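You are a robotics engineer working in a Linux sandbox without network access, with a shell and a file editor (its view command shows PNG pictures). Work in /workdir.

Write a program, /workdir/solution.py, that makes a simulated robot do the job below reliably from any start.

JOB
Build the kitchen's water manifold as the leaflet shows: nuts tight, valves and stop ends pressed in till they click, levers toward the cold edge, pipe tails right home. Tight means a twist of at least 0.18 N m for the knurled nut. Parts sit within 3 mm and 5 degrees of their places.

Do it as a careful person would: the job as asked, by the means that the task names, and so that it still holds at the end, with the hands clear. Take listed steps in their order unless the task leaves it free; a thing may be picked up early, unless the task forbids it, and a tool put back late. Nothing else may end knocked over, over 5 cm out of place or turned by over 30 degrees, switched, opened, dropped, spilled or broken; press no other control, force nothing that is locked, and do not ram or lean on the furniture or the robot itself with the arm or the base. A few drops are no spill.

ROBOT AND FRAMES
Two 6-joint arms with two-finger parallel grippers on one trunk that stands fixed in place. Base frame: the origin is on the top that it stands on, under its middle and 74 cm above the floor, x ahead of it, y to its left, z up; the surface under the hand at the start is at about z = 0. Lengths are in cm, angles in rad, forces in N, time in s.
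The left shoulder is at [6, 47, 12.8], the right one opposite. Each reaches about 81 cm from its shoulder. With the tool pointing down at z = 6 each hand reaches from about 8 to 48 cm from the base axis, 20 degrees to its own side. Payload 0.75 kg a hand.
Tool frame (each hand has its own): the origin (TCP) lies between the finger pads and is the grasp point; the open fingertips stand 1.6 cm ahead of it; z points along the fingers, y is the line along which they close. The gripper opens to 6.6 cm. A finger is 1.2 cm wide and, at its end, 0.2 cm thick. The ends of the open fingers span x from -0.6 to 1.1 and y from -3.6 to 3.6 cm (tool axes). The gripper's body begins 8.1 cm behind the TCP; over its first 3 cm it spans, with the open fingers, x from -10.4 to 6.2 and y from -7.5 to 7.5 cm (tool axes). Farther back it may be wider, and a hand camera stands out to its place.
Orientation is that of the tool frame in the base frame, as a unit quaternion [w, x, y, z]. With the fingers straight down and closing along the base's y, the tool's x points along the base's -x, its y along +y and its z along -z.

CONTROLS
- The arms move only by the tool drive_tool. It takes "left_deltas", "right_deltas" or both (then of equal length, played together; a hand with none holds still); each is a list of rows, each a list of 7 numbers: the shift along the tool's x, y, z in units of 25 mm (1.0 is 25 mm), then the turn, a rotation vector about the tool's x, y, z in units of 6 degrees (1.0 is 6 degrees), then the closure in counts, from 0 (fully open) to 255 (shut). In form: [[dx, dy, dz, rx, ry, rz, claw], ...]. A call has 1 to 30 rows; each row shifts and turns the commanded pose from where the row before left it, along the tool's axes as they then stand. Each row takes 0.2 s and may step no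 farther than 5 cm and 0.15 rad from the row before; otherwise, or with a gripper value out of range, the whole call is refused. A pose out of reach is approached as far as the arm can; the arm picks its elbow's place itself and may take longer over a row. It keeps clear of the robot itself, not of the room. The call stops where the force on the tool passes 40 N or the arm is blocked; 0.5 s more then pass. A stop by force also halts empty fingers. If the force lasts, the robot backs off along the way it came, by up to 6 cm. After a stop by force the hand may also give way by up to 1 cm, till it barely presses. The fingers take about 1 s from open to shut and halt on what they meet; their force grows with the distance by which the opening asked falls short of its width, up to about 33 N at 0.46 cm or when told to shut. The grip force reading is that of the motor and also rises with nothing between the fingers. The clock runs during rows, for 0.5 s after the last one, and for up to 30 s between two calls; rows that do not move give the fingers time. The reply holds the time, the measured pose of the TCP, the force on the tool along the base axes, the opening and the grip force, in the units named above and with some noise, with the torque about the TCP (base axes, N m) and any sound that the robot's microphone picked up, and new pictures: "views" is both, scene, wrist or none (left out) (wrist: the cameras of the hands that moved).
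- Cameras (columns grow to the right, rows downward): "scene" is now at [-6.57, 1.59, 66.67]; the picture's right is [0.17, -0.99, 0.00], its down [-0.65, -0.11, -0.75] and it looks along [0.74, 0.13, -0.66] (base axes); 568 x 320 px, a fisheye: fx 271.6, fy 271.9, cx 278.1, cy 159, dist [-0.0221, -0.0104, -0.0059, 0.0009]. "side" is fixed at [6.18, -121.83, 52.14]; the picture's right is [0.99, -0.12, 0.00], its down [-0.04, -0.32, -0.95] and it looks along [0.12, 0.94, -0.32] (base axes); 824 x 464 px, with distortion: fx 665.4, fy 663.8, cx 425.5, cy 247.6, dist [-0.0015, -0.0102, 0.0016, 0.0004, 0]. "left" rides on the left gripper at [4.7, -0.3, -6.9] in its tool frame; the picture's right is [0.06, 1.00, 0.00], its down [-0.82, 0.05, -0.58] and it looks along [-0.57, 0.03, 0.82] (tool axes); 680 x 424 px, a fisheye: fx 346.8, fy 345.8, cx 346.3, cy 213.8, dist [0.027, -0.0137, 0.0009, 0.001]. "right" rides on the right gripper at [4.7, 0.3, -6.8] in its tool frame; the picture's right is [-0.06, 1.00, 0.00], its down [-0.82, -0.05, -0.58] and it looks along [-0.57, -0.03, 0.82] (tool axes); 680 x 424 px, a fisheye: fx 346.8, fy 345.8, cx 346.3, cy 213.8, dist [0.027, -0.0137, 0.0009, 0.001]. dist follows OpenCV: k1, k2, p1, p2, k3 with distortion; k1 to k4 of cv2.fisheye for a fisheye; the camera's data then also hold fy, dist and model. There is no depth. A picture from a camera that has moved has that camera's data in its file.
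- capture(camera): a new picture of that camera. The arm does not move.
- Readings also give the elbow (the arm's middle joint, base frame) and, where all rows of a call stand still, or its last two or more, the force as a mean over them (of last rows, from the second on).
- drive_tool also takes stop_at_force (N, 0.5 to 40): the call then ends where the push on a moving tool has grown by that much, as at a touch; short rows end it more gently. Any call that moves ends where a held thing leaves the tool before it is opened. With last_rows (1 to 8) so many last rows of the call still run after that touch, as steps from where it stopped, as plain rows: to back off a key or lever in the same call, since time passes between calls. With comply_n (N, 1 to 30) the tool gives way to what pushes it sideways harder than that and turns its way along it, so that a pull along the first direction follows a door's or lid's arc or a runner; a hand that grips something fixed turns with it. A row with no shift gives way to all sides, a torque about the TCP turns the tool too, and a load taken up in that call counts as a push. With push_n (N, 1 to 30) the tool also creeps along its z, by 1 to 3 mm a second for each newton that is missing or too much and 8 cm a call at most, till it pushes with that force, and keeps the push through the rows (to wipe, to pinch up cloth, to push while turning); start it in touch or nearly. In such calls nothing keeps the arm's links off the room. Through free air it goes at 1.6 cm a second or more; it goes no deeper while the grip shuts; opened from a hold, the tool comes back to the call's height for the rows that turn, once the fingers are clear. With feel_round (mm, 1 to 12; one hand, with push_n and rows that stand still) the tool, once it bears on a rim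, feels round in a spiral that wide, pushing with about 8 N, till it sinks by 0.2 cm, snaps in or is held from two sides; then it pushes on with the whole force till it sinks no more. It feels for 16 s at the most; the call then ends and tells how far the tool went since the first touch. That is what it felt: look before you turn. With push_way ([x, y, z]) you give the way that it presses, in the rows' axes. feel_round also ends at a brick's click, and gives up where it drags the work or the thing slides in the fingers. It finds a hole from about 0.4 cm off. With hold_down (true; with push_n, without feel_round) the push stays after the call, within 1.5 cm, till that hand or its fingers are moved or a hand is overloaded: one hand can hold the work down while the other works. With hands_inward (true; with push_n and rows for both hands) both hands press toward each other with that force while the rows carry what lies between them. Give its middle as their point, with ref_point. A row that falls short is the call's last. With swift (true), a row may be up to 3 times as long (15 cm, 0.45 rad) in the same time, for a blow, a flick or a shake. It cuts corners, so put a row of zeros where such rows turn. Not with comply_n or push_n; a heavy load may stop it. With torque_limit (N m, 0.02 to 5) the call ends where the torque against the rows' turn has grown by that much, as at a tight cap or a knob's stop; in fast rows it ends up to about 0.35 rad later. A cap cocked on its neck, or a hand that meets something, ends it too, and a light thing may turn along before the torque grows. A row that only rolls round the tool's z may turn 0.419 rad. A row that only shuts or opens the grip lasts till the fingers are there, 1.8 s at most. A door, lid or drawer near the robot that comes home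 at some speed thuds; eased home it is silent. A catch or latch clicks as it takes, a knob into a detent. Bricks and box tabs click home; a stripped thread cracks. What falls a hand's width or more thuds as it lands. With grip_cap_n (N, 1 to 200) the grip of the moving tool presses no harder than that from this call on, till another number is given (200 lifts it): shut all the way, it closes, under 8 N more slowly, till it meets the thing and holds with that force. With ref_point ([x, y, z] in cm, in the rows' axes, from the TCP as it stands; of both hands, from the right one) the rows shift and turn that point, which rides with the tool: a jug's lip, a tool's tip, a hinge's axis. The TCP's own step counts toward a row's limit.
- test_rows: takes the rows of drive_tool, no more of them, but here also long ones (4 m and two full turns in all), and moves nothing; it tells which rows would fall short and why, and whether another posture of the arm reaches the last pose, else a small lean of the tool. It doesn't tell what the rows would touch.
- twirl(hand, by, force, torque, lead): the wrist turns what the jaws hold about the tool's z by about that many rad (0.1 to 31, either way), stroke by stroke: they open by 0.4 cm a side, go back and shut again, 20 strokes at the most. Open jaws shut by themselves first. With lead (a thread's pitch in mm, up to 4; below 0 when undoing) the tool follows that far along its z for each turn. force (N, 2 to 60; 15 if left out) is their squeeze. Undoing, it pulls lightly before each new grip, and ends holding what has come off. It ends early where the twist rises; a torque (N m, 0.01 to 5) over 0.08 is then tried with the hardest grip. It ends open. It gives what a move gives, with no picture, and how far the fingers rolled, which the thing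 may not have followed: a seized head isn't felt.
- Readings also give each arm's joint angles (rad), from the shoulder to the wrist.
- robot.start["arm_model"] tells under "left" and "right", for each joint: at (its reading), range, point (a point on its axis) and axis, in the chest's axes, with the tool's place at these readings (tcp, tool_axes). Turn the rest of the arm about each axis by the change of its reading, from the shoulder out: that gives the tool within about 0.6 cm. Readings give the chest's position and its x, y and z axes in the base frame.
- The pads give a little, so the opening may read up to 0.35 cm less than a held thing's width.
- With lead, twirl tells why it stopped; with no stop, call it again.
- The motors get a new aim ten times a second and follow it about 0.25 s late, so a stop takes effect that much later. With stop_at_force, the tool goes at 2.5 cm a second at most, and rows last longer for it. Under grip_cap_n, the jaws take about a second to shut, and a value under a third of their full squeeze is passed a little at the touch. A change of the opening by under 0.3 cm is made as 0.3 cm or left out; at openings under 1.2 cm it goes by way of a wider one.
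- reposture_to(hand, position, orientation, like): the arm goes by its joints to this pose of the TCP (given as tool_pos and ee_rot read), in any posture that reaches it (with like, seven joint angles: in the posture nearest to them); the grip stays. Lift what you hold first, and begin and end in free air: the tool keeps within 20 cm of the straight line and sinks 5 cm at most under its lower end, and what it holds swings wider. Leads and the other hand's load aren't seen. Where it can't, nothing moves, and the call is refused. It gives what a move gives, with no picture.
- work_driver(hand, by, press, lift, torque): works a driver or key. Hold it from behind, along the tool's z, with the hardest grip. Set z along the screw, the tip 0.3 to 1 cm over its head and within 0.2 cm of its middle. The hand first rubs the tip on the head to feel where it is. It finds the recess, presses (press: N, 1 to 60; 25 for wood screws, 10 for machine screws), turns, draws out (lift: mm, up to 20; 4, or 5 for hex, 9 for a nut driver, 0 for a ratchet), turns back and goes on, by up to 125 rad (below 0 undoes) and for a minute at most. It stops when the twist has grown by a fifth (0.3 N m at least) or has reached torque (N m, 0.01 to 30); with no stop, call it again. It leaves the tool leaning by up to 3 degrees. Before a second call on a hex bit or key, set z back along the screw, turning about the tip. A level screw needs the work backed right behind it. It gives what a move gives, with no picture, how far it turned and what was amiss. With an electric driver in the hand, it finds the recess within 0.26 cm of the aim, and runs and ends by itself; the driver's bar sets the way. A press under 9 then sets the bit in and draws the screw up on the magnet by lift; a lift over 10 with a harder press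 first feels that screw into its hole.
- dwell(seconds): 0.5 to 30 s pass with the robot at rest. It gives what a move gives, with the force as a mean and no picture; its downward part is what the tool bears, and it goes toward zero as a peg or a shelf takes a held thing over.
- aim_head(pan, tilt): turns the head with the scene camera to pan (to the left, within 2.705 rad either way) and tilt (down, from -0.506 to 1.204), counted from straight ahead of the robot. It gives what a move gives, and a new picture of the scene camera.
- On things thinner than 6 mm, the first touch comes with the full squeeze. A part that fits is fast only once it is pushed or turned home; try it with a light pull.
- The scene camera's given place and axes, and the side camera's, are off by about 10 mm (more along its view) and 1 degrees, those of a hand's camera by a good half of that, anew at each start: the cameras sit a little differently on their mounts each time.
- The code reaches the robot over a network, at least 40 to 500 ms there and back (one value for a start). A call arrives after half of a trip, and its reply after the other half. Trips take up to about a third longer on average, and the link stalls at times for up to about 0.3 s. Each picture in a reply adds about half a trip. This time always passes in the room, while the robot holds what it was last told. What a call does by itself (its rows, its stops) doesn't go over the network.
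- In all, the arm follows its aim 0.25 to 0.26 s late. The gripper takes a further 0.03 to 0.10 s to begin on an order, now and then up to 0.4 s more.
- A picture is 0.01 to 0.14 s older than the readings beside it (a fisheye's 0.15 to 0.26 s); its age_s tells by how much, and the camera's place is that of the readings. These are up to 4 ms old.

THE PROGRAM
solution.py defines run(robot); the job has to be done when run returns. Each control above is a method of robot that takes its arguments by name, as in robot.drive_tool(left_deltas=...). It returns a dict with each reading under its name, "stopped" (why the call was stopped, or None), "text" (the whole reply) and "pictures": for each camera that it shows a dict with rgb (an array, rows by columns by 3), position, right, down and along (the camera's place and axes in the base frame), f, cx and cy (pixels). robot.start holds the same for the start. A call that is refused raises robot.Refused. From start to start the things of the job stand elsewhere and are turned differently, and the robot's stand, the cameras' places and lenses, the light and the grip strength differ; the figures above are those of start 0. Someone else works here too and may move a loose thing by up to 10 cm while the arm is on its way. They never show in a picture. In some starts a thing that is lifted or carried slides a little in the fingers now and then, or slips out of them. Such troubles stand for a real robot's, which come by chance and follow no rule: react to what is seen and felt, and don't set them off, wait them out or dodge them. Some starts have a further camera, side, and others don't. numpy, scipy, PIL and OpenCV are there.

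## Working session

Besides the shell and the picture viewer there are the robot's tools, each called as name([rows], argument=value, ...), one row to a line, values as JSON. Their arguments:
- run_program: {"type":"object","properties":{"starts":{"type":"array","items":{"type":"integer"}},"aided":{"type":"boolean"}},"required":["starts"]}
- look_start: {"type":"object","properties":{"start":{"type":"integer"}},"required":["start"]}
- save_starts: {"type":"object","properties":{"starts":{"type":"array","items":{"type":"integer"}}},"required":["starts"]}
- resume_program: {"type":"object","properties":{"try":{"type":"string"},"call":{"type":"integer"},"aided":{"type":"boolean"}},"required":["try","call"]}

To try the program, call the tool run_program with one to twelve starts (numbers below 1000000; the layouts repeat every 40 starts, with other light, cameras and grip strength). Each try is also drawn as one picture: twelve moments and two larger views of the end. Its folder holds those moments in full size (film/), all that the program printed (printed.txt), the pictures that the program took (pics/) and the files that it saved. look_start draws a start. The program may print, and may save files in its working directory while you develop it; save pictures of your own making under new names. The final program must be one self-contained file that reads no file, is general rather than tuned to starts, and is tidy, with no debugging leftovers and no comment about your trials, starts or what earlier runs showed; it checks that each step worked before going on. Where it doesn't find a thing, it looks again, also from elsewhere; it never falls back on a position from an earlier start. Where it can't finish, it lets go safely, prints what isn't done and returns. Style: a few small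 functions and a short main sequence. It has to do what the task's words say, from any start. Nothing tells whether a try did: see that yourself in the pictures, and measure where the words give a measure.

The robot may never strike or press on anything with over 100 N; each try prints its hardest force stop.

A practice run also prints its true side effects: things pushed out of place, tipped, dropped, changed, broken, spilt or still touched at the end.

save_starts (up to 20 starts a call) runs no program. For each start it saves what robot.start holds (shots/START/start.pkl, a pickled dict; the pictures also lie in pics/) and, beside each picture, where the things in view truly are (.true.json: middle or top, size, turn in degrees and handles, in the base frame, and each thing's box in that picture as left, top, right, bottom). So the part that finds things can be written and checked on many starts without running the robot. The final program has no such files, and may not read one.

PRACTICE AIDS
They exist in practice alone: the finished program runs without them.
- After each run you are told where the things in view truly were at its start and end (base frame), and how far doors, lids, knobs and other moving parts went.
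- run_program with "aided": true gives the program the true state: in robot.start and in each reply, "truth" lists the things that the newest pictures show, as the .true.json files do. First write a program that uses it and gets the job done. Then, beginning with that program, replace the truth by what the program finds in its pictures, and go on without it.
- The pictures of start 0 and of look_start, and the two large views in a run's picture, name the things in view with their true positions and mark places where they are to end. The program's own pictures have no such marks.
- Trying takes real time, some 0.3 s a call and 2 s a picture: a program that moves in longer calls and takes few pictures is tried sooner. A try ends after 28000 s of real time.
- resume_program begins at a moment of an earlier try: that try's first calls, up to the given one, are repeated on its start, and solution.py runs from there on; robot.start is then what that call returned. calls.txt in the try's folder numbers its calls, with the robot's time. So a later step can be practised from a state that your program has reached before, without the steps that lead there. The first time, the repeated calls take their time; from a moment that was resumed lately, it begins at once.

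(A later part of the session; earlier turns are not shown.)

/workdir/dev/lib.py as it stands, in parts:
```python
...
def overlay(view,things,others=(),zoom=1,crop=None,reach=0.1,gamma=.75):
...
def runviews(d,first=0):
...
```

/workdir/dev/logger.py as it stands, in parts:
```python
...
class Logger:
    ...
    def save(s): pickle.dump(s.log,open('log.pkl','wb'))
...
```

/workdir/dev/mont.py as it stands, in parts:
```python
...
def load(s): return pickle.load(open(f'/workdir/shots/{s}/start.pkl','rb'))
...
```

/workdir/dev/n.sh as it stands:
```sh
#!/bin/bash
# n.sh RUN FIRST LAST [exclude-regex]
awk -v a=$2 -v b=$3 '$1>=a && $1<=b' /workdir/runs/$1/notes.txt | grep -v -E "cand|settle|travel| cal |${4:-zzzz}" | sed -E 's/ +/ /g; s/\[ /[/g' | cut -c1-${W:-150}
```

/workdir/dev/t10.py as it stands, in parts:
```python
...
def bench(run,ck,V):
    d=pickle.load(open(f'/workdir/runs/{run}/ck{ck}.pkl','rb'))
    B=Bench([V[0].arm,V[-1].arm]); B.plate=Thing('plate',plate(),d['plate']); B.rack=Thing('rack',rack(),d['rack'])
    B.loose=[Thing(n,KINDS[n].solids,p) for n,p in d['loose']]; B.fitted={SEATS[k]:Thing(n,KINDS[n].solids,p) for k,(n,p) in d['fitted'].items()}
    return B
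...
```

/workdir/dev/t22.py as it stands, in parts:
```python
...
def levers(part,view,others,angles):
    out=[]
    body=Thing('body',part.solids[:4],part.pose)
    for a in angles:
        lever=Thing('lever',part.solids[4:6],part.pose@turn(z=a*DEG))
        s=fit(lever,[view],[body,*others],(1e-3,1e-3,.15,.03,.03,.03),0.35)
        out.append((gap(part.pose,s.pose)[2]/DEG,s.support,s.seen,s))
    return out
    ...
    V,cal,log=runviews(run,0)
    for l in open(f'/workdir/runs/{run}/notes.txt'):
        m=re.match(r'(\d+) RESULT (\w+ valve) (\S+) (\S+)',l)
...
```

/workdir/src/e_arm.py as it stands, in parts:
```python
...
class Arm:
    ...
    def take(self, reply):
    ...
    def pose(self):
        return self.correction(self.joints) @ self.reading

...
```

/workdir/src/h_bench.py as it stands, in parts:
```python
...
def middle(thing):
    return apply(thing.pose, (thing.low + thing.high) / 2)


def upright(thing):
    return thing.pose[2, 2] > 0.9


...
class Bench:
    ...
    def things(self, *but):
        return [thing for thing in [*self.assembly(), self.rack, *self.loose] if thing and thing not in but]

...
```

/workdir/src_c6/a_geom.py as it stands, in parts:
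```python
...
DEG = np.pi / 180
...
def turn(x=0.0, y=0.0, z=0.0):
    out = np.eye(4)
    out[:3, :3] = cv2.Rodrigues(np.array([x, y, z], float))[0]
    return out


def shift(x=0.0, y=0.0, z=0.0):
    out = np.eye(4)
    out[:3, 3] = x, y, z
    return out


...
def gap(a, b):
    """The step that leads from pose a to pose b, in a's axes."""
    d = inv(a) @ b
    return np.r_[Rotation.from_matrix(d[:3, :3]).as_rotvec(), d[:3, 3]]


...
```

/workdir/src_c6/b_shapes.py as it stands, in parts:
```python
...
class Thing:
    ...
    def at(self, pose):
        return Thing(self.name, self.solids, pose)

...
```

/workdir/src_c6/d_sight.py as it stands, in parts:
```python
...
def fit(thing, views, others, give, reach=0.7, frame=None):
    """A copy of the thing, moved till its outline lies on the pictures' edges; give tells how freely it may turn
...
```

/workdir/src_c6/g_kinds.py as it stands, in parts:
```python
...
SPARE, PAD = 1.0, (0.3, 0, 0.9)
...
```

View /workdir/out/a.png

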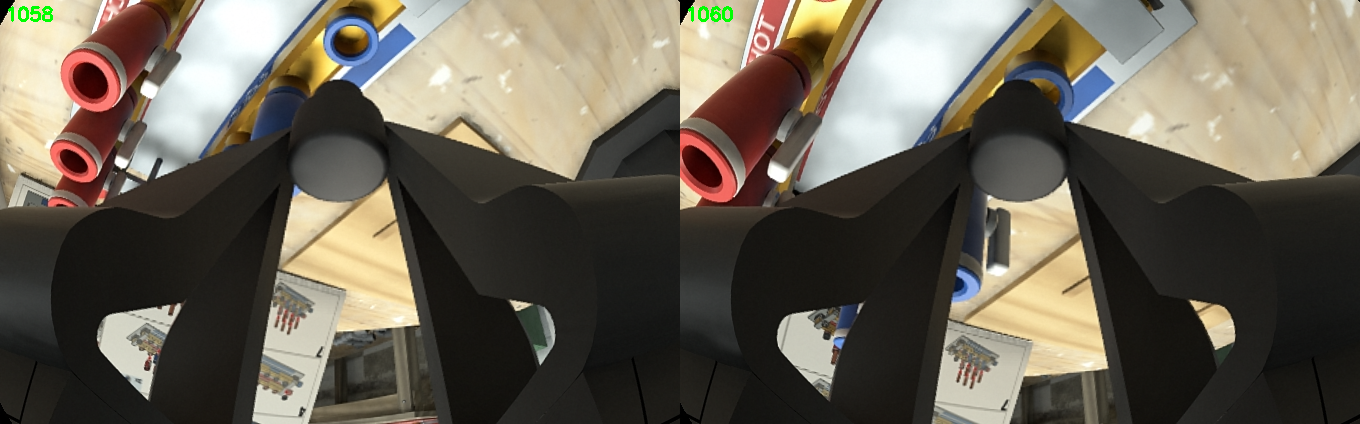

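```bash
cd /workdir/dev; W=120 ./n.sh 027_start42 160 253 "locate|checkp"; W=120 ./n.sh 027_start42 648 730 "locate|checkp"
```

```text
160 RESULT hot manifold 0 4.0 0.94 219 [0.17 0.36 -0.19 -0. -0.01 -0.02]
160 plan clamp 0.12 left lean 0.37 [33.38 8.45 3.15] False
164 spot clamp 0.93 110 [0.94 0.56 0.18 -0.14 0.09 0.23]
168 gripped 1.97 [-0.07 -0.09 -0.28 0.05 0.01 0.04] [0.01 -0. -0.12 0.05 -0.01 0.09]
172 held 0.85 150 [-0.14 0.09 0.31 -0.07 -0.02 -0.03]
174 held 0.62 128 [0.2 -5.03 -1.12 0.08 -0. -0.11]
174 MISHAP the clamp has slid in the fingers
178 plan clamp 0.12 left lean 5.02 [33.41 8.35 3.12] False
180 held 0.76 146 [-0.11 4.64 1.15 -0.09 0.03 0.15]
182 held 0.64 129 [0.2 -4.84 -1.05 0.11 -0.02 -0.15]
185 lower 0.0 [0.1 -0.11 0.18 -0.16 -0.01 1.73] [2.6 -2.8 2.7] 
186 lower 0.0 [0.26 -0.11 0.09 -0.11 0.03 1.39] [0.6 -0.8 5.8] 
187 lower 0.0 [0.26 -0.11 0.09 -0.11 0.03 1.39] [1.6 -2.6 12.2] 
188 lower 4.0 [0.26 -0.11 0.09 -0.1 0.03 1.39] [2.8 -4.3 8.4] 
191 held 0.81 124 [-0.1 2.52 0.74 -0.02 -0.01 -0.01]
194 lower 0.0 [-0.13 -0.35 -0. -0.15 -0.08 1.91] [4.2 -7.6 0.8] 
195 lower 0.0 [0.04 -0.68 -0.01 -0.1 -0.01 1.69] [1.4 -3.3 3.5] 
196 lower 0.0 [0.12 -0.76 -0.01 -0.06 0.05 1.6 ] [1.2 -2.1 2.7] 
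197 lower 4.0 [0.03 -0.51 -0.01 -0.14 -0.01 1.55] [-4.8 6.1 -0.3] 
200 held 0.59 127 [0.2 -4.76 -0.61 -0.02 0. 0. ]
203 lower 0.0 [0.35 0.09 -0.11 -0.1 -0.02 2. ] [6.7 -8.4 0.2] 
204 lower 0.0 [0.44 -0.15 -0.11 -0.05 0. 1.87] [2.4 -4. 3.2] 
205 lower 0.0 [0.52 -0.07 -0.12 -0.04 0.01 1.84] [2. -3.1 2.7] 
206 lower 4.0 [0.44 -0.15 -0.11 -0.04 -0.01 1.82] [-1.4 2.1 -0.1] 
209 held 0.58 126 [0.01 3.17 0.48 0.01 0. 0.02]
213 lower 0.0 [-0.13 -0.17 0.29 0.02 -0.01 1.76] [1.2 -2.9 3.2] 
214 lower 0.0 [-0.21 -0.09 0.3 -0.04 -0.06 1.37] [-0.9 0.4 2.2] 
215 lower 0.0 [-0.12 -0.49 0.21 0.03 0.04 1.18] [1.6 -4.9 3. ] 
216 lower 0.0 [-0.04 -0.57 0.13 0.06 0.05 1.05] [2.6 -5.2 4.1] 
217 lower 0.0 [-0.04 -0.58 0.13 0.03 0.05 0.99] [1.9 -4.6 4. ] 
218 lower 4.0 [-0.11 -0.65 0.37 0.03 0.05 0.95] [-0.3 1.6 1.7] 
221 held 0.59 128 [0.22 -5.49 -0.94 0.03 0.03 -0.1 ]
221 MISHAP the clamp has slid in the fingers
225 plan clamp 0.4 left lean 9.76 [33.41 8.39 3.15] False
228 held 0.85 121 [-0.15 5.33 1.34 0.01 -0. 0.07]
228 MISHAP the clamp has slid in the fingers
232 plan clamp 0.66 left lean 4.19 [33.41 8.39 3.15] False
235 held 0.81 149 [-0.14 0.97 -0.07 -0.04 0.01 0.02]
237 held 0.82 125 [0.02 0.04 -0.15 0.02 -0.04 0.02]
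239 lower 0.0 [0.26 -0.3 0.08 0.04 0.07 2.09] [1.4 -3.3 3.9] 
240 lower 0.0 [0.26 -0.3 0.08 0.05 0.08 1.81] [1.5 -2.5 3.7] 
241 lower 0.0 [0.26 -0.3 0.08 0.06 0.1 1.53] [1.2 -3.3 2.7] 
242 lower 0.0 [0.27 -0.3 0.08 0.05 0.1 1.21] [1.8 -3.3 2.5] 
243 lower 0.0 [0.18 -0.22 -0.08 0.09 0.08 0.94] [0.1 -2.1 4.3] 
244 lower 0.0 [0.19 -0.39 0.41 0.09 0.07 0.67] [1.7 -2.7 3.2] 
245 lower 0.0 [0.27 -0.3 0.41 0.12 0.08 0.46] [2.3 -2.6 3.6] 
246 lower 0.0 [0.35 -0.38 0.4 0.06 0.05 0.07] [1.7 -3.7 3. ] 
247 lower 0.0 [0.43 -0.3 0.4 0.08 0.02 -0.1 ] [1. -1.7 6.6] 
248 lower 0.0 [0.43 -0.3 0.4 0.07 0.02 -0.11] [2.4 -5.5 11.3] 
249 lower 4.0 [0.43 -0.3 0.4 0.08 0.02 -0.11] [-1.8 5.1 3.4] 
253 RESULT clamp -10.8 0 0.84 50 [0.01 -0.06 0.87 -0.08 -0.02 0.04]
253 plan clamp 0.12 left lean 0.35 [11.86 10.09 3.03] False
648 RESULT blue valve -7.2 -4.0 0.75 101 [-0.34 0.1 -2.83 0.01 -0.08 0.16]
648 plan blue valve 2.03 right lean 24.07 [25.3 13.19 4.28] False
654 spot blue valve 0.72 125 [-1.28 1.72 -1.25 -0.13 0.06 -0.07]
658 gripped 2.46 [-0.21 -0. -0.21 -0.1 -0.09 -0.08] [-0.16 -0.27 -0.19 -0.11 -0.09 -0.06]
661 held 0.6 242 [-0.82 0.44 1.15 -0.06 -0.07 -0.03]
663 held 0.66 236 [-0.22 0.07 0.25 -0.01 0. -0.04]
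669 lower 0.0 [-0.03 0.03 0.38 0.12 -0.07 1.87] [4.1 15.4 1.2] 
670 lower 0.0 [-0.32 0.27 0.46 0.15 -0.07 1.35] [4.8 17.8 4.6] 
671 lower 0.0 [-0.63 0.16 0. 0.12 -0.19 1.34] [2.9 11.4 5.4] 
672 lower 4.0 [-0.54 0.22 -0.02 0.11 -0.18 1.34] [-3.6 -15.6 1.2] 
673 lower 8.0 [-0.69 0.25 -0. 0.12 -0.19 1.33] [2.6 5.6 10.6] 
674 lower 12.0 [-0.69 0.25 -0. 0.12 -0.18 1.33] [3.5 3.8 11.9] 
677 held 0.72 231 [0.42 9.98 -0.98 -0.1 0.02 0.02]
677 MISHAP the blue valve has slid in the fingers
681 plan blue valve 1.72 right lean 34.79 [25.45 13.21 4.3 ] False
683 held 0.66 245 [0.08 0.13 -0.04 0.02 -0.02 0.02]
685 held 0.71 244 [0.02 -0.09 0.07 -0.03 0.02 -0.03]
689 lower 0.0 [-0.39 0.03 -0.34 0.01 -0.03 1.87] [1.4 5.4 3. ] 
690 lower 0.0 [-0.59 0.06 -0.04 -0.02 -0.09 1.72] [0.8 4.2 3.2] 
691 lower 0.0 [-0.59 0.06 -0.04 0. -0.08 1.58] [-0.3 3.7 3. ] 
692 lower 0.0 [-0.59 0.06 -0.03 -0.07 -0.04 1.44] [0.1 3.7 3.5] 
693 lower 0.0 [-0.77 0.08 -0.11 -0.07 -0.09 1.4 ] [0.1 4.3 4. ] 
694 lower 4.0 [-0.8 -0.08 -0.06 0.04 -0.09 1.35] [0. 1.8 3.4] 
695 lower 8.0 [-0.59 0.06 -0.02 0.1 -0.02 1.14] [2.8 11.2 8.2] 
696 lower 8.0 [-0.59 0.06 -0.02 0.11 -0.01 1.12] [3. 10.9 7.7] 
697 lower 12.0 [-0.3 -0.39 -0.43 0.22 0.17 0.99] [-0.8 0. 6.5] 
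698 lower 12.0 [-0.15 -0.42 -0.45 0.23 0.21 0.98] [0. 0.6 6.1] 
701 held 0.68 245 [-0.07 -8.44 0.12 0.08 0.01 -0.04]
701 MISHAP the blue valve has slid in the fingers
705 plan blue valve 1.43 right lean 26.5 [25.5 13.17 4.16] False
707 held 0.6 243 [0.09 -0.11 -0.18 -0.01 -0.04 0.02]
709 held 0.66 235 [0. 0.13 0.2 0.01 -0.01 0.01]
715 lower 0.0 [-0.25 -0.08 0.08 -0.16 -0.17 2.48] [3.7 15. 2.2] 
716 lower 4.0 [0.41 -0.22 0.08 -0.13 0.01 1.97] [-1.4 -4.4 1. ] 
717 lower 0.0 [0.4 -0.22 0.11 0.06 0.01 1.39] [2.2 5.2 4.9] 
718 lower 0.0 [-0.12 0.13 0.1 -0.04 -0.15 0.62] [5.4 16.7 9.2] 
719 lower 0.0 [-0.33 0.29 0.26 -0.05 -0.22 0.55] [2.6 8.3 12.4] 
720 lower 4.0 [-0.17 0.26 0.24 -0.05 -0.21 0.55] [-3.1 -13.9 1.2] 
721 lower 8.0 [-0.09 0.29 0.06 -0.05 -0.22 0.55] [-1.7 -4.7 7.3] 
722 lower 12.0 [-0.03 0.19 0.07 -0.04 -0.2 0.52] [1.5 8.4 14.4] 
723 poke 16.0 [0.03 0.17 0.48] [0.3 0.4 15.7] False held
724 poke 19.0 [-0.03 0.12 0.42] [0.4 0.6 17.6] False held
725 poke 22.0 [-0.06 0.08 0.38] [0.9 5.3 22.2] False held
726 poke 25.0 [-0.09 0.04 0.06] [2. 5. 21.5] True held
730 RESULT blue valve -2.4 -4.0 0.74 112 [0.4 1.37 -5.75 -0.05 0.12 0.15]
730 MISHAP the blue valve is not square
```

```bash
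cd /workdir/dev; cat > t23.py <<'E'
from t10 import *
# t23.py RUN ck call... : held part overlay (ck holds the arm's hold), fit from the ck's hold
run,ck=sys.argv[1],int(sys.argv[2]); V,cal,log=runviews(run,0)
d=pickle.load(open(f'/workdir/runs/{run}/ck{ck}.pkl','rb')); B=bench(run,ck,V); ims=[]
for c in map(int,sys.argv[3:]):
    v=[v for v in V if v.call==c][0]; a=d['arms'][v.arm.side=='right']; part=B.loose[a['held']]
    part.pose=v.tool@inv(a['hold']); pad=v.tool@shift(*PAD)
    for k in (-5,0,5):
        s=fit(part.at(pad@turn(y=k*DEG)@inv(pad)@part.pose),[v],B.things(part),(0.01,0.04,0.02,0.3,0.05,0.3),frame=pad)
        print(c,k,round(s.support,2),s.seen,gap(pad,s.pose@inv(part.pose)@pad)/U)
        ims.append(overlay(v,[s],B.things(part),zoom=1.5,crop=(520,520)))
save(ims,3)
E
python t23.py 027_start42 174 172 174 200
```

```text
172 -5 0.58 126 [-0.01 -0.8   0.83 -0.12 -0.02  0.44]
172 0 0.85 152 [-0.14  4.98  1.12 -0.07  0.    0.11]
172 5 0.84 151 [-0.18  5.14  1.08 -0.06 -0.    0.1 ]
174 -5 0.62 128 [ 0.17 -0.67 -0.06 -0.02 -0.01  0.06]
174 0 0.61 128 [ 0.19 -0.27 -0.03 -0.01 -0.    0.02]
174 5 0.61 130 [ 0.19  0.03 -0.01  0.01 -0.   -0.01]
200 -5 0.58 128 [ 0.18 -2.79  0.19 -0.03 -0.   -0.  ]
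200 0 0.58 128 [ 0.18 -2.49  0.22 -0.03 -0.   -0.02]
200 5 0.82 123 [-0.12  2.2   0.87 -0.06 -0.    0.02]
```

View /workdir/out/a.png

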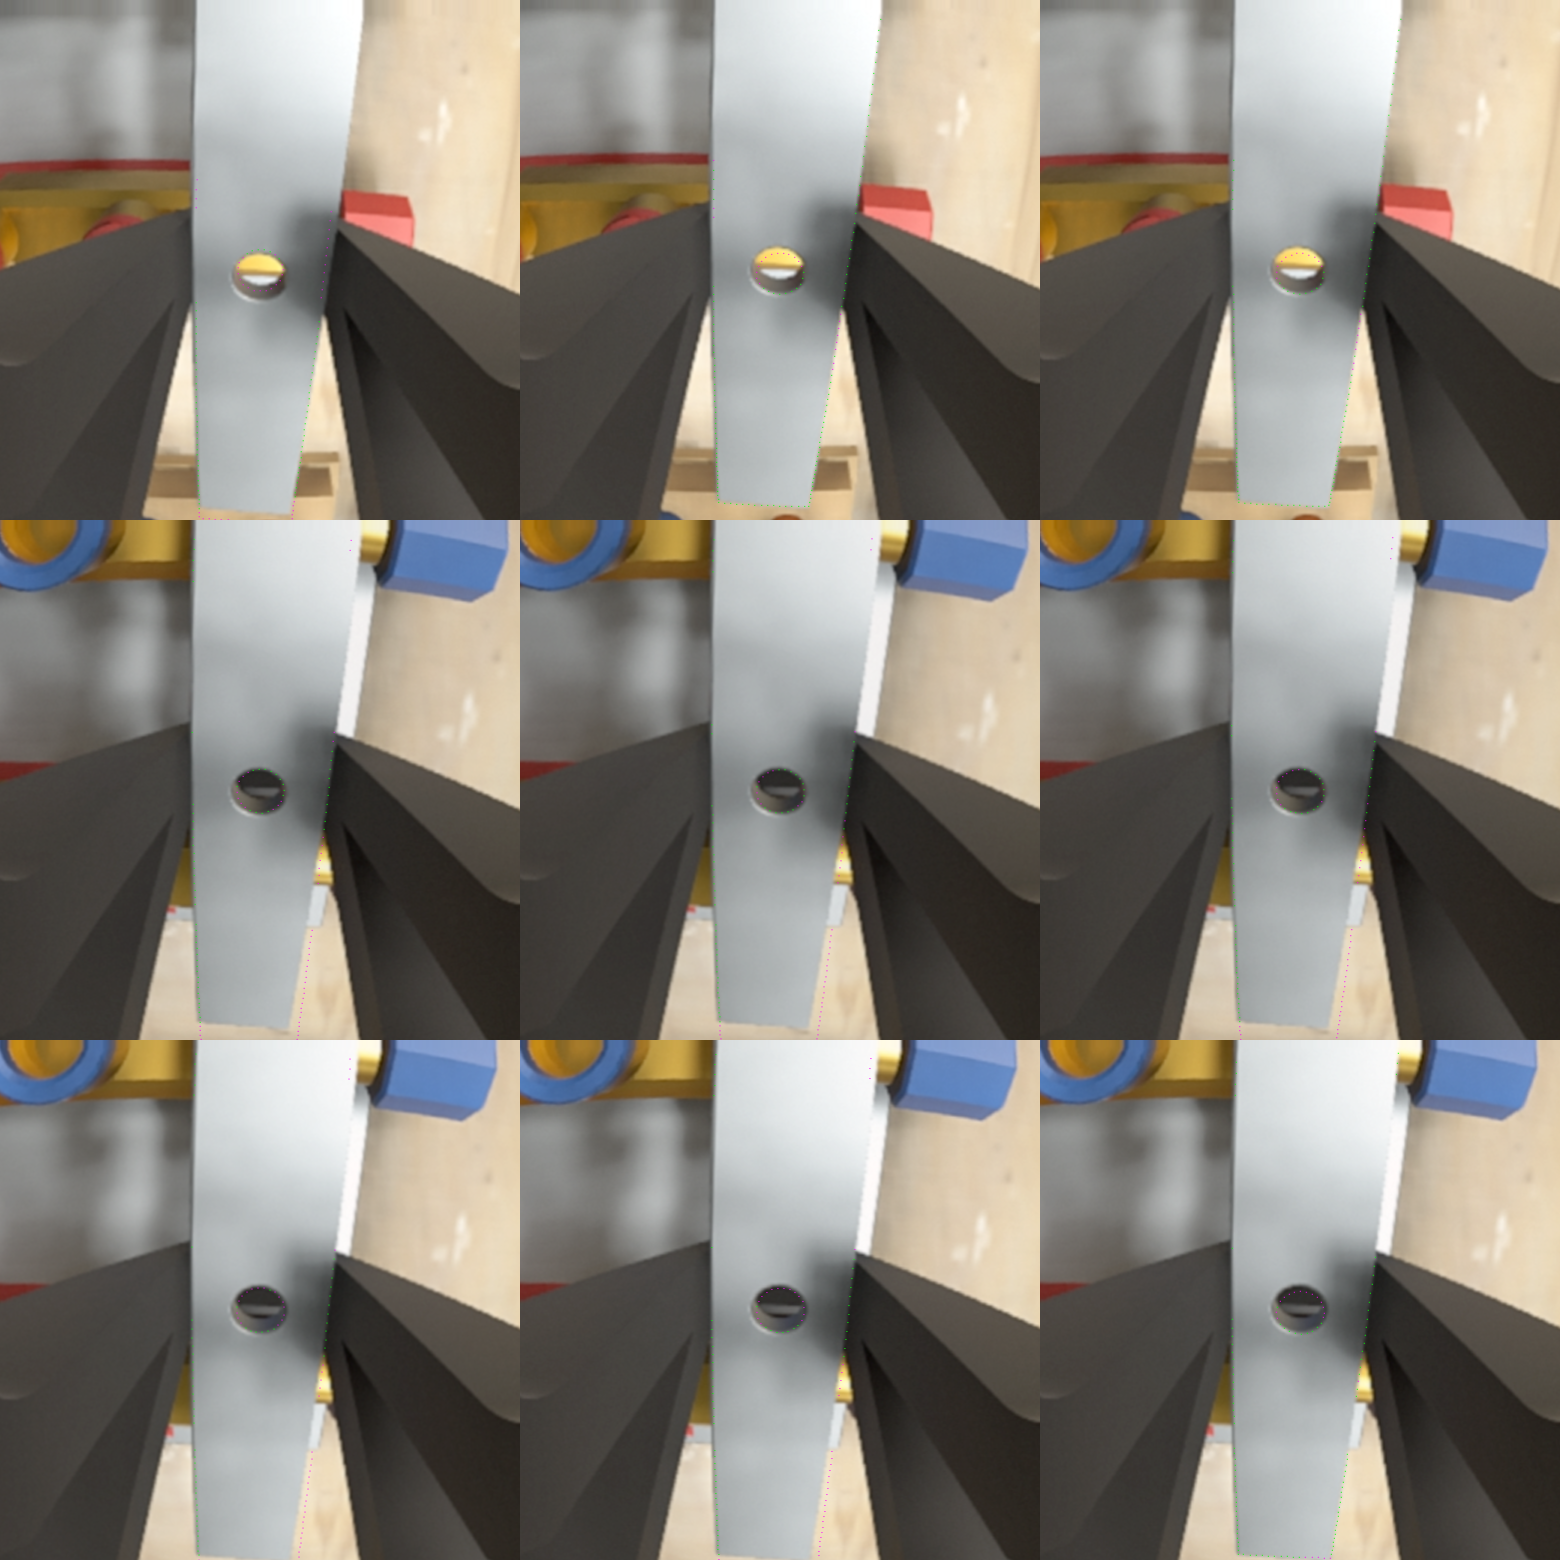

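```bash
cd /workdir/dev; W=110 ./n.sh 027_start45 58 100 "checkp"; echo; W=110 ./n.sh 027_start45 222 245 "checkp|locate|held"; echo; W=110 ./n.sh 027_start69 58 130 "checkp|locate|held"
```

```text
58 SURVEY missing {}
58 plan hot manifold 0.07 left lean 0.0 [24.71 8.31 1.4 ] False
61 spot hot manifold 0.91 212 [-0.38 -0.55 -0.1 0.03 0. 0.13]
65 gripped 2.57 [-0.09 -0.08 0.28 0.01 0.03 0.04] [-0.09 -0.08 0.28 0.01 0.04 0.09]
68 held 0.83 261 [0.1 -0.37 -0.18 0.06 0.02 -0.01]
68 locate plate 0.96 114 [0.02 0.01 0.03 -0.14 -0.09 -0.05] [0. -0.]
70 held 0.81 252 [-0. -0.08 -0. -0.02 0. -0.01]
70 locate plate 0.95 116 [-0.25 0.01 0.2 -0.08 -0.05 -0.1 ] [-0.02 -0.05]
74 lower 0.0 [-0.44 -0.13 0.5 -0.09 -0.07 1.84] [1.1 -2.3 -0.5] 
75 lower 0.0 [-0.56 -0.16 0.39 -0.07 -0.08 1.71] [1.3 -1.9 -0.2] 
76 lower 0.0 [-0.56 -0.15 0.39 -0.07 -0.09 1.63] [1.1 -2.3 0.3] 
77 lower 4.0 [-0.44 -0.14 0.39 -0.08 -0.03 1.56] [-3.4 5.5 -4. ] 
78 lower 8.0 [-0.44 -0.14 0.4 -0.03 0.02 1.52] [0.1 -2.6 -0.1] 
81 held 0.83 256 [-0.05 0.42 0.13 0.03 0.03 0.02]
81 locate plate 0.96 117 [-0.1 -0.03 -0.08 -0.03 0.01 0.01] [-0. 0.]
84 lower 0.0 [-0.12 -0.52 -0.2 -0.1 0.04 1.67] [3.3 -3.9 -1. ] 
85 lower 0.0 [-0.33 -0.67 -0.19 -0.06 0. 1.57] [1. -2.6 -0.2] 
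86 lower 4.0 [-0.19 -0.76 -0.08 -0.07 0.02 1.54] [-0.6 0.4 -2.5] 
87 lower 8.0 [-0.32 -0.67 -0.07 -0.15 0.01 1.44] [0.5 -3.4 -0.8] 
90 held 0.83 254 [-0.21 -0.05 0.07 -0.02 -0. -0. ]
90 locate plate 0.96 116 [-0.02 -0.02 0.08 0. 0.01 0.01] [0. 0.01]
94 lower 0.0 [-0.5 -0.45 0.01 0.2 -0.05 2.25] [1.7 -4.1 -0.5] 
95 lower 4.0 [-0.3 -0.3 0.01 0.15 -0. 2.2 ] [-0.5 1.3 -3.6] 
96 lower 8.0 [-0.28 -0.42 -0.11 0.19 0.03 2.19] [-0.3 3.7 -2.9] 
99 held 0.83 255 [-0.05 -0.01 -0.08 0. -0.01 -0.01]
99 locate plate 0.96 116 [0. -0.01 -0.02 0. 0.01 -0.02] [0. 0.01]

223 lower 0.0 [-0.27 -0.38 0.25 0.09 0.03 1.67] [1. -2.3 -0.4] 
224 lower 0.0 [-0.15 -0.36 0.25 0.1 0.05 1.34] [0.4 -2.7 0.6] 
225 lower 0.0 [-0.26 -0.38 0.26 0.1 0.05 1.04] [0.6 -2.5 0. ] 
226 lower 0.0 [-0.13 -0.48 0.16 0.14 0.03 0.68] [1.9 -1.8 1.2] 
227 lower 0.0 [-0.22 -0.61 0.16 0.26 0.04 0.49] [1.5 -2.8 2.2] 
228 lower 0.0 [-0.31 -0.75 0.17 0.27 0.05 0.29] [2.2 -3.6 2.2] 
229 lower 0.0 [-0.33 -0.64 0.18 0.29 0.05 0.06] [1.9 -3.4 0.1] 
230 lower 0.0 [-0.33 -0.64 0.18 0.29 0.06 -0.04] [2.2 -3.4 8.8] 
231 lower 0.0 [-0.33 -0.64 0.18 0.29 0.06 -0.04] [1.3 -3.9 10.3] 
232 lower 4.0 [-0.44 -0.66 0.18 0.29 0.05 -0.04] [-1.7 1.8 3.4] 
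233 lower 8.0 [-0.55 -0.69 0.07 0.29 0.04 -0.04] [1.1 -2.6 12.7] 
236 lower 0.0 [-0.56 0.01 -0.09 -0.35 -0.14 0.63] [-4.9 -0.7 1.2] 
237 lower 0.0 [-0.56 -0. -0.53 -0.38 -0.06 0.37] [-3. 2. 2.7] 
238 lower 0.0 [-0.56 -0. -0.42 -0.38 -0.08 0.28] [-3.2 1.3 8. ] 
239 lower 4.0 [-0.58 0.11 -0.31 -0.37 -0.07 0.25] [1.1 0.1 2.8] 
240 lower 8.0 [-0.48 0.25 -0.19 -0.41 -0.03 0.1 ] [0.8 -1.4 0.1] 
241 lower 8.0 [-0.48 0.25 -0.19 -0.44 -0.02 0.06] [1. -2.3 0.8] 
245 RESULT hot manifold 0 4.0 0.86 202 [-0.15 -0.22 0.04 0.04 -0.01 -0.08]
245 plan cold manifold 0.24 left lean 0.31 [22.05 0.75 1.4 ] False

60 SURVEY missing {}
60 plan hot manifold 2.68 left lean 8.0 [37.33 -0.93 1.4 ] False
63 spot hot manifold 0.92 243 [0.03 0.39 -0.14 -0.01 0.03 0.06]
67 gripped 2.57 [0.31 0.13 0.4 -0.1 -0.09 0.19] [0.46 0.12 0.31 -0.07 -0.11 0.26]
76 lower 0.0 [0.15 0.06 0.07 -0.18 0.03 1.47] [2.4 -3.7 -3.4] 
77 lower 0.0 [0.21 -0.19 -0.1 -0.05 0.09 1.48] [0.7 -1.1 -1.4] 
78 lower 4.0 [0.29 -0.12 0.06 -0.09 0.14 1.45] [0.6 -0.4 -3.5] 
79 lower 8.0 [0.33 0.2 0.06 -0.22 0.08 1.28] [1.1 -1.1 -1.5] 
80 lower 8.0 [0.17 0.22 -0.04 -0.24 0.07 1.24] [-0.1 -1.3 -2.1] 
89 lower 0.0 [-0.04 -0.12 0.16 -0.06 -0.12 1.31] [1.9 -1.9 -1.2] 
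90 lower 0.0 [0.09 -0.29 0.15 -0.03 -0.16 1.07] [0.6 1.3 -0.5] 
91 lower 0.0 [-0.05 -0.12 0.12 -0.03 -0.16 0.66] [-2.7 2.1 -2.4] 
92 lower 0.0 [0.08 -0.3 0.11 0.05 -0.04 0.43] [1.7 -2.4 -0.5] 
93 lower 0.0 [0.13 -0.56 0.19 0.15 -0.01 0.33] [2.2 -2. 0.6] 
94 lower 0.0 [0.13 -0.55 0.19 0.18 -0.01 0.29] [1.4 -2. 0.6] 
95 lower 4.0 [0.11 -0.71 0.18 0.19 -0. 0.28] [-3.1 4.3 -1.2] 
96 lower 8.0 [0.11 -0.71 0.17 0.19 0.02 0.15] [-1.8 1.1 0.5] 
97 lower 8.0 [0.17 -0.8 0.34 0.19 0.03 0.16] [-1.9 0.6 1.5] 
100 lower 0.0 [0.1 0.28 0.02 -0.44 0.3 0.78] [-0.8 7.2 1.1] 
101 lower 0.0 [0.01 0.37 0.18 -0.45 0.26 0.69] [-1.9 7. 3.2] 
102 lower 4.0 [-0.09 0.3 0.32 -0.49 0.19 0.5 ] [-0.2 -1.6 -1.3] 
103 lower 0.0 [-0.32 0.41 0.31 -0.45 0.18 0.48] [-8.7 16.4 4.7] 
104 lower 4.0 [-0.48 0.43 0.29 -0.52 0.09 0.28] [2.7 -3. -0.7] 
105 lower 0.0 [-0.16 0.38 0.3 -0.43 0.1 0.06] [-6.6 12.9 2.3] 
106 lower 0.0 [-0.18 0.37 0.37 -0.42 0.12 -0.02] [-1.7 5.3 10.7] 
107 lower 4.0 [-0.27 0.3 0.37 -0.42 0.12 -0.02] [3.9 -6. 6.8] 
108 lower 8.0 [-0.2 0.21 0.37 -0.42 0.13 -0.01] [-0.1 0.4 5.5] 
112 RESULT hot manifold 0 4.0 0.88 218 [-0.09 0. -0.01 0.03 0.01 -0.03]
112 plan cold manifold 0.97 left lean 0.35 [29.52 -2.37 1.44] False
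116 spot cold manifold 0.94 244 [-0.09 0.22 -0.01 0.02 0.02 0.02]
122 gripped 2.57 [-1.2 -0.38 0.42 -0.17 0.28 0.24] [-1.15 -0.28 0.5 -0.17 0.26 0.26]
129 lower 0.0 [-0.03 0.2 0.23 -0.05 -0.09 1.51] [2. -1.7 -1.1] 
130 lower 0.0 [-0.11 0.29 0.18 -0.07 -0.12 0.9 ] [-0.8 2.3 -1.1] 
```

```bash
cd /workdir/dev; W=110 ./n.sh 027_start42 323 450 "checkp|locate|held|back"; for r in 42 45 69; do grep -E "twists|pull" ../runs/027_start$r/notes.txt | sed -E 's/ +/ /g' | cut -c1-140; done
```

```text
323 RESULT clamp 10.8 0 0.88 43 [0. 0.1 -0.7 0.02 -0.02 -0.1 ]
323 plan nut 0.01 left lean 0.25 [33.29 8.59 4.5 ] False
326 spot nut 0.68 52 [-0.05 0.39 0.53 0.34 -0.05 0.09]
334 gripped 2.4 [-0.03 0.26 -0.16 0.1 0.03 0.07] [-0.02 0.38 -0.16 0.15 0.04 0.16]
343 lower 0.0 [0.04 0.52 -0.02 0.02 -0.04 1.19] [1.5 -3.3 3.8] 
344 lower 0.0 [0.08 0.42 -0.18 0.04 -0.02 1.05] [-1. 0.4 10.7] 
345 lower 0.0 [0.05 0.52 -0.01 0.01 -0.02 1.05] [0.6 -1.6 11.8] 
346 lower 4.0 [0.11 0.67 -0.01 -0.02 -0.02 1.05] [3.2 -6.7 12.9] 
351 pull 0.41 [2.4 -1.7 -4.2]
362 lower 0.0 [0.02 0.24 -0.45 0.01 0.14 1.06] [-0.9 2. 2.2] 
363 lower 0.0 [-0.19 0.16 -0.45 -0.03 0.07 0.76] [0.5 1.2 4.9] 
364 lower 0.0 [-0.19 0.16 -0.38 -0.03 0.07 0.76] [-1.6 4.4 8.5] 
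365 lower 4.0 [-0.19 0.16 -0.38 -0.03 0.07 0.76] [-2.4 6.5 5.3] 
370 pull 0.01 [-0.6 2.2 -19.1]
371 pull 0.02 [0.2 1.3 -18.8]
382 stroke [0.16 0.38 0.28 0.04 0.06 -0.26] 0.07 2.32 False 5.6
392 stroke [0.5 -0.07 0.48 -0.02 0.06 -0.16] 0.03 2.32 False 5.6
400 stroke [0.78 0.08 0.57 0.03 0.07 -0.25] 0.04 2.32 False 5.59
411 stroke [-0.4 -0.29 -0.25 0.04 0.05 -0.24] -0.02 2.32 False 5.6
421 stroke [0.05 0.05 0.15 -0.06 0.08 -0.09] 0.07 2.32 False 5.59
429 STOP stopped in row 5 (left hand): the torque grew by the amount asked; the commanded pose is now the meas
429 stroke [-0.79 -0.21 0.05 -0.06 0.01 -0.22] -0.27 2.32 True 4.32
441 STOP stopped in row 2 (left hand): the torque grew by the amount asked; the commanded pose is now the meas
441 stroke [0.67 0.45 0.42 -0.06 0.03 -0.05] -0.26 2.32 True 0.03
445 twists [0. 0. -0.06 0.34 0.38 0.44] 2.32
450 RESULT nut -10.8 0 0.67 50 [-0.39 -0.2 0.2 0.01 0.17 0.65]
450 plan nut 0.02 left lean 0.25 [11.89 10.14 4.49] False
351 pull 0.41 [ 2.4 -1.7 -4.2]
370 pull 0.01 [ -0.6 2.2 -19.1]
371 pull 0.02 [ 0.2 1.3 -18.8]
445 twists [ 0. 0. -0.06 0.34 0.38 0.44] 2.32
475 pull -0.0 [ -1.4 1.4 -13.3]
476 pull -0.0 [ -1.8 -0.1 -16.4]
556 twists [0. 0. 0.09 0.25 0.2 0.23 0.27 0.3 0.25 0.28 0.32 0.32 0.3 0.35 0.4 ] 2.32
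703 pull 0.01 [ -1.3 1. -19.4]
704 pull 0.01 [ -0.9 -1.7 -18.1]
781 twists [0. 0. 0.12 0.3 0.28 0.33 0.34 0.3 0.29 0.33 0.41 0.4 ] 2.31
811 pull 0.0 [ -2.2 3.7 -19. ]
812 pull 0.01 [ -1.3 2.8 -18.6]
905 twists [0. 0. 0.08 0.21 0.19 0.24 0.23 0.25 0.28 0.25 0.25 0.25 0.26 0.27 0.3 0.33 0.3 0.32] 2.31
263 pull 0.01 [ 0.5 -0.4 -17. ]
264 pull 0.01 [ -0.1 -0.6 -16.8]
344 twists [0. 0. 0.21 0.32 0.34 0.31 0.31 0.39 0.38] 2.34
401 pull -0.0 [ 3.8 4.1 -11.3]
402 pull -0.0 [ 3. 4.1 -11.8]
480 twists [ 0. 0. -0.04 0.26 0.33 0.36 0.39] 2.3
```

```bash
cd /workdir/dev; python - <<'E'
import json,glob
for k in (5,29,2,8,0,17):
    f=glob.glob(f'/workdir/shots/{k}/pics/*scene*.true.json')[0]
    d=json.load(open(f)); L=d if isinstance(d,list) else d.get('things',d)
    for t in L:
        if 'valve' in str(t.get('name')) and t.get('middle',[0,0,9])[2]<2.5: print(k,{a:b for a,b in t.items() if a!='box'})
E
grep -h -E "offered|spot blue|spot red" ../runs/027_start{42,45,69}/notes.txt ../runs/026*/notes.txt | sed -E 's/ +/ /g' | grep -B1 offered
```

```text
870 spot red valve 0.7 72 [ 0.46 -0.03 -0.15 -0.09 -0. -0.07]
883 offered 0.8 142 [ 2.71 -3.44 -1.2 0.31 -0.05 -0.06]
--
982 spot blue valve 0.74 138 [-0.05 -0.1 -1.87 -0.06 0.46 0. ]
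997 offered 0.76 140 [ 0.18 -0.63 1.1 0.18 -0.2 0.33]
--
1323 spot blue valve 0.83 88 [-1.45 2.39 1.96 -0.13 -0.02 0.06]
1335 offered 0.71 150 [ 0.43 -4.11 1.63 -0.45 -0.18 0.14]
207 offered 0.39 129 [ 0. 0.02 -0.68 -0.16 0.03 0.33]
--
788 spot blue valve 0.74 90 [ 0.48 1. -0.56 -0.01 0.07 0. ]
800 offered 0.74 149 [ 0.49 -2.65 0.33 0.05 0. 0.43]
603 offered 0.17 24 [ 0.13 -0.11 0.06 0.12 0.16 0.13]
404 offered 0.51 120 [-0.54 2.54 0.55 -0.16 0.01 0.23]
--
1145 spot blue valve 0.82 136 [ 0.76 0.79 -0.01 -0.03 -0.03 0.01]
1157 offered 0.74 84 [0.66 0. 0.87 0.03 0.18 0.36]
--
957 spot blue valve 0.8 76 [ 1.03 0.62 -0.41 -0.07 0.03 -0.08]
969 offered 0.79 109 [-0.55 -1.73 0.65 0.03 -0.12 0.42]
```

```bash
cd /workdir/dev; ls ../shots/5 ../shots/5/pics; python - <<'E'
import json,glob
for k in (5,29,2):
    f=glob.glob(f'/workdir/shots/{k}/pics/*scene*.true.json')[0]
    d=json.load(open(f)); L=d if isinstance(d,list) else d.get('things',d)
    for t in L:
        if 'valve' in str(t): print(k,str(t)[:260])
E
cat > t24.py <<'E'
from t10 import *
import re
ims=[]
for run in sys.argv[1:]:
    V,cal,log=runviews(run,0); L=open(f'/workdir/runs/{run}/notes.txt').read().splitlines()
    last=None
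    for l in L:
        w=l.split()
        if len(w)>3 and w[1]=='spot': last=l
        if len(w)>3 and w[1]=='offered' and 'valve' in last:
            a,b=int(last.split()[0]),int(w[0])
            for v in V:
                if a<=v.call<=b:
                    im=v.rgb[:240,200:480,::-1].astype(np.uint8).copy(); cv2.putText(im,run[-2:]+' '+str(v.call),(5,230),0,.6,(0,255,0),2); ims.append(im)
save(ims,6)
E
python t24.py 027_start42 027_start45 027_start69 026_start0 026_start17 026_start6 026_start8
```

```text
../shots/5:
pics
start.pkl

../shots/5/pics:
000_left.json
000_left.png
000_left.true.json
000_right.json
000_right.png
000_right.true.json
000_scene.json
000_scene.png
000_scene.true.json
000_side.json
000_side.png
000_side.true.json
5 {'name': 'red stem valve', 'centre': [24.5, -16.7, 4.2], 'size': [2.6, 3.7, 6.0], 'yaw': -90.0, 'tilt': 0, 'foot_top_z': [1.2, 7.2], 'box': [374, 236, 390, 257]}
5 {'name': 'red stem valve', 'centre': [24.5, -22.1, 4.2], 'size': [2.6, 3.7, 6.0], 'yaw': -90.0, 'tilt': 0, 'foot_top_z': [1.2, 7.2], 'box': [392, 240, 409, 261]}
5 {'name': 'red stem valve', 'centre': [24.5, -27.5, 4.2], 'size': [2.6, 3.7, 6.0], 'yaw': -90.0, 'tilt': 0, 'foot_top_z': [1.2, 7.2], 'box': [410, 243, 428, 264]}
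5 {'name': 'blue stem valve', 'centre': [26.2, -44.2, 1.4], 'size': [2.6, 3.7, 6.0], 'yaw': 79.0, 'tilt': 90, 'foot_top_z': [-0.2, 2.9], 'box': [453, 248, 468, 272]}
29 {'name': 'red stem valve', 'centre': [24.5, -21.7, 4.2], 'size': [2.6, 3.7, 6.0], 'yaw': -90.0, 'tilt': 0, 'foot_top_z': [1.2, 7.2], 'box': [338, 201, 351, 220]}
29 {'name': 'red stem valve', 'centre': [24.5, -27.1, 4.2], 'size': [2.6, 3.7, 6.0], 'yaw': -90.0, 'tilt': 0, 'foot_top_z': [1.2, 7.2], 'box': [357, 199, 371, 218]}
29 {'name': 'red stem valve', 'centre': [24.5, -32.5, 4.2], 'size': [2.6, 3.7, 6.0], 'yaw': -90.0, 'tilt': 0, 'foot_top_z': [1.2, 7.2], 'box': [374, 197, 388, 216]}
29 {'name': 'blue stem valve', 'centre': [27.5, -51.2, 1.1], 'size': [2.6, 3.7, 6.0], 'yaw': -67.0, 'tilt': 90, 'foot_top_z': [-0.8, 3.0], 'box': [418, 190, 435, 209]}
2 {'name': 'red stem valve', 'centre': [16.9, -3.9, 1.1], 'size': [2.6, 3.7, 6.0], 'yaw': -128.0, 'tilt': 90, 'foot_top_z': [-0.8, 3.0], 'box': [296, 143, 318, 164]}
2 {'name': 'red stem valve', 'centre': [19.5, -17.1, 4.2], 'size': [2.6, 3.7, 6.0], 'yaw': -90.0, 'tilt': 0, 'foot_top_z': [1.2, 7.2], 'box': [358, 132, 373, 152]}
2 {'name': 'red stem valve', 'centre': [19.5, -22.5, 4.2], 'size': [2.6, 3.7, 6.0], 'yaw': -90.0, 'tilt': 0, 'foot_top_z': [1.2, 7.2], 'box': [378, 136, 394, 155]}
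2 {'name': 'blue stem valve', 'centre': [14.8, -34.1, 1.3], 'size': [2.6, 3.7, 6.0], 'yaw': -26.0, 'tilt': 90, 'foot_top_z': [-0.1, 2.7], 'box': [409, 166, 431, 185]}
```

View /workdir/out/a.png

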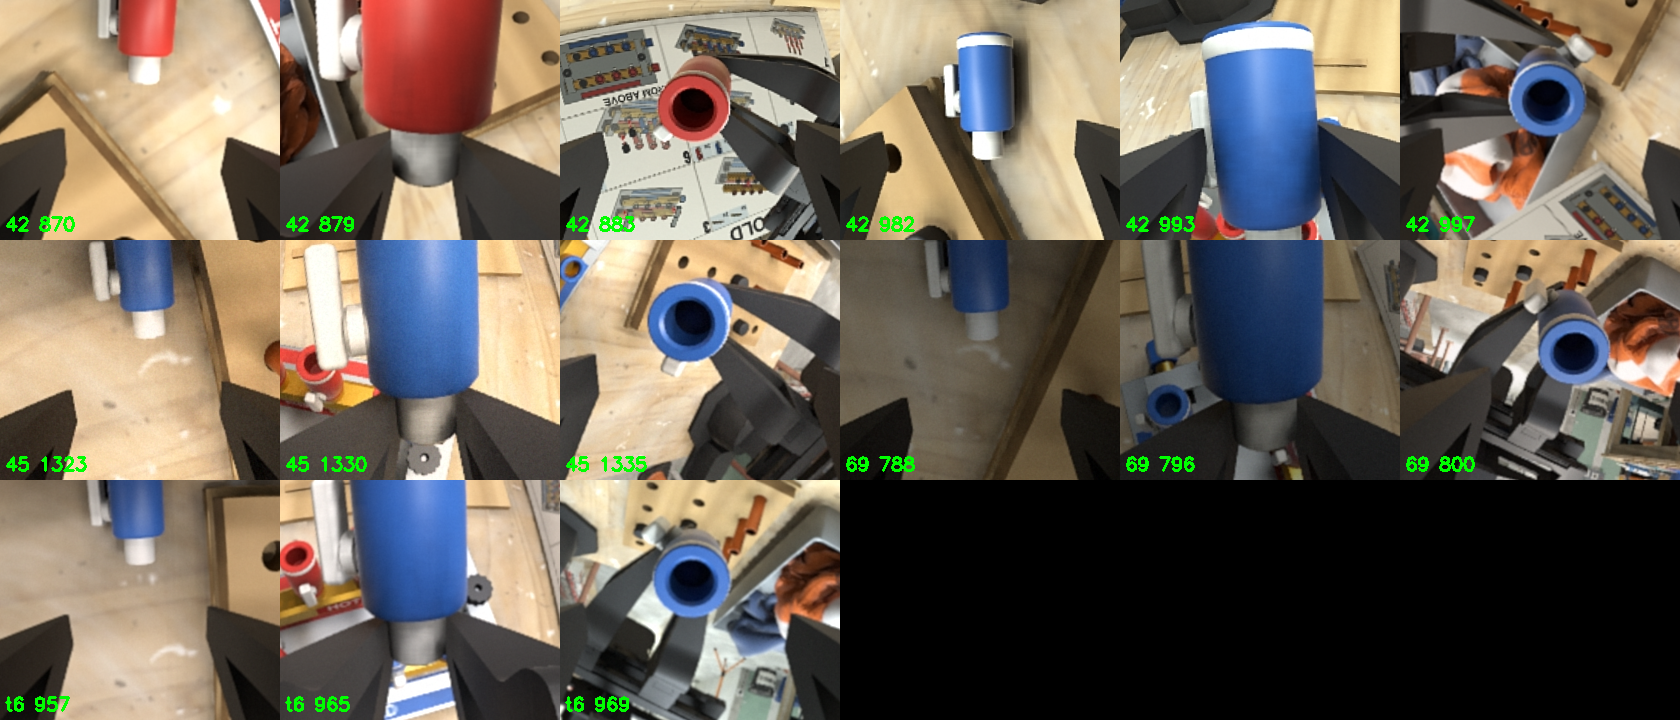

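```bash
cd /workdir/dev; cat > t25.py <<'E'
from t22 import *
ims=[]
def show(tag,part,v,O):
    r=levers(part,v,O,range(-36,37,9)); print(tag,v.call,' '.join('%.0f:%.2f/%d'%x[:3] for x in r))
    best=max(r,key=lambda x:x[1]); ims.append(overlay(v,[best[3]],[Thing('body',part.solids[:4],part.pose)]+O,zoom=1.5,crop=(280,280)))
for run,ck,spot,grip,held,off in [('027_start42',865,870,None,879,883),('027_start42',979,982,None,993,997),('027_start45',1320,1323,1327,1330,1335),('027_start69',785,788,None,796,800),('026_start6',None,957,None,965,969)]:
    V,cal,log=runviews(run,0); L=[l.split() for l in open(f'/workdir/runs/{run}/notes.txt')]
    ck=ck or max(int(w[0]) for w in L if len(w)>1 and w[1]=='checkpoint' and int(w[0])<spot)
    grip=min(int(w[0]) for w in L if len(w)>1 and w[1]=='gripped' and int(w[0])>spot)
    B=bench(run,ck,V); D={v.call:v for v in V}; v=D[spot]
    part=min((t for t in B.loose if 'valve' in t.name and not upright(t)),key=lambda t:norm(middle(t)-v.tool[:3,3]))
    part.pose=fit(part,[v],B.things(part),(0.03,0.03,0.2,0.6,0.6,0.12),frame=shift(*middle(part))).pose
    print(run,'lever z',-part.pose[2,1]); show('spot',part,v,B.things(part))
    v.arm.take(log[grip][2]); hold=inv(part.pose)@v.arm.pose; v=D[held]; part.pose=v.tool@inv(hold)
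    part.pose=fit(part,[v],B.things(part),(0.01,0.04,0.02,0.3,0.05,0.3),frame=v.tool@shift(*PAD)).pose
    show('held',part,v,B.things(part)); F=[v.fingers]; v=D[off]
    part.pose=fit(part,[v],F,[.03]*3+[.5]*3,1.0).pose; show('offd',part,v,F)
save(ims,6)
E
python t25.py
```

```text
027_start42 lever z -0.33419165348722674
spot 870 -33:0.27/10 -24:0.31/11 -6:0.53/14 -6:0.53/14 -5:0.53/14 11:0.30/15 13:0.30/15 29:0.20/15 31:0.20/15
held 879 -24:0.26/18 -24:0.38/19 -24:0.38/19 -2:0.48/28 -1:0.41/29 -0:0.38/29 18:0.30/32 19:0.29/33 34:0.24/36
offd 883 -41:0.23/17 -27:0.25/15 -17:0.11/13 -6:0.24/12 -0:0.56/11 3:0.33/10 21:0.12/11 32:0.19/11 44:0.20/10
027_start42 lever z -0.3446883666707442
spot 982 -36:0.00/0 -27:0.00/0 -18:0.00/0 -10:0.00/14 11:0.62/19 11:0.62/19 11:0.58/19 30:0.36/28 30:0.36/28
held 993 -36:0.00/0 -27:0.00/0 -18:0.00/0 -7:0.17/19 6:0.68/14 7:0.68/14 7:0.68/14 27:0.33/28 27:0.33/28
offd 997 -37:0.04/18 -28:0.09/18 -14:0.18/17 -5:0.26/18 7:0.71/16 8:0.71/16 22:0.24/16 22:0.24/16 43:0.04/19
027_start45 lever z -0.28023226919659894
spot 1323 -39:0.24/12 -38:0.24/12 1:0.62/24 2:0.62/24 2:0.62/24 3:0.62/24 25:0.50/25 35:0.71/26 36:0.71/26
held 1330 -35:0.04/23 -31:0.27/25 -31:0.23/25 -0:0.47/48 -0:0.47/48 0:0.47/48 1:0.49/48 8:0.28/49 51:0.21/56
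offd 1335 -37:0.05/16 -21:0.05/14 -20:0.11/14 0:0.22/13 0:0.22/13 0:0.22/13 25:0.39/13 25:0.39/13 38:0.16/14
027_start69 lever z -0.389321349030982
spot 788 -31:0.16/14 -31:0.16/14 -2:0.69/24 -1:0.69/24 -1:0.69/24 19:0.34/24 24:0.76/24 26:0.79/24 32:0.72/24
held 796 -37:0.79/23 -37:0.79/23 -21:0.11/30 -0:0.56/49 0:0.56/49 0:0.52/49 14:0.29/51 14:0.30/51 18:0.16/52
offd 800 -33:0.09/18 -29:0.13/18 -20:0.09/18 0:0.73/17 0:0.77/17 0:0.77/17 20:0.04/18 34:0.08/19 35:0.08/19
026_start6 lever z -0.3788581228177899
spot 957 -32:0.12/11 -27:0.12/12 -2:0.58/19 -1:0.58/19 -1:0.58/19 17:0.35/18 21:0.50/19 27:0.78/18 25:0.75/19
held 965 -36:0.16/20 -26:0.32/23 -6:0.49/42 -6:0.45/42 -6:0.49/42 10:0.27/44 10:0.27/44 11:0.29/44 48:0.28/53
offd 969 -36:0.00/15 -29:0.00/15 -17:0.14/16 0:0.43/16 0:0.43/16 0:0.43/16 15:0.29/16 24:0.10/16 39:0.17/18
```

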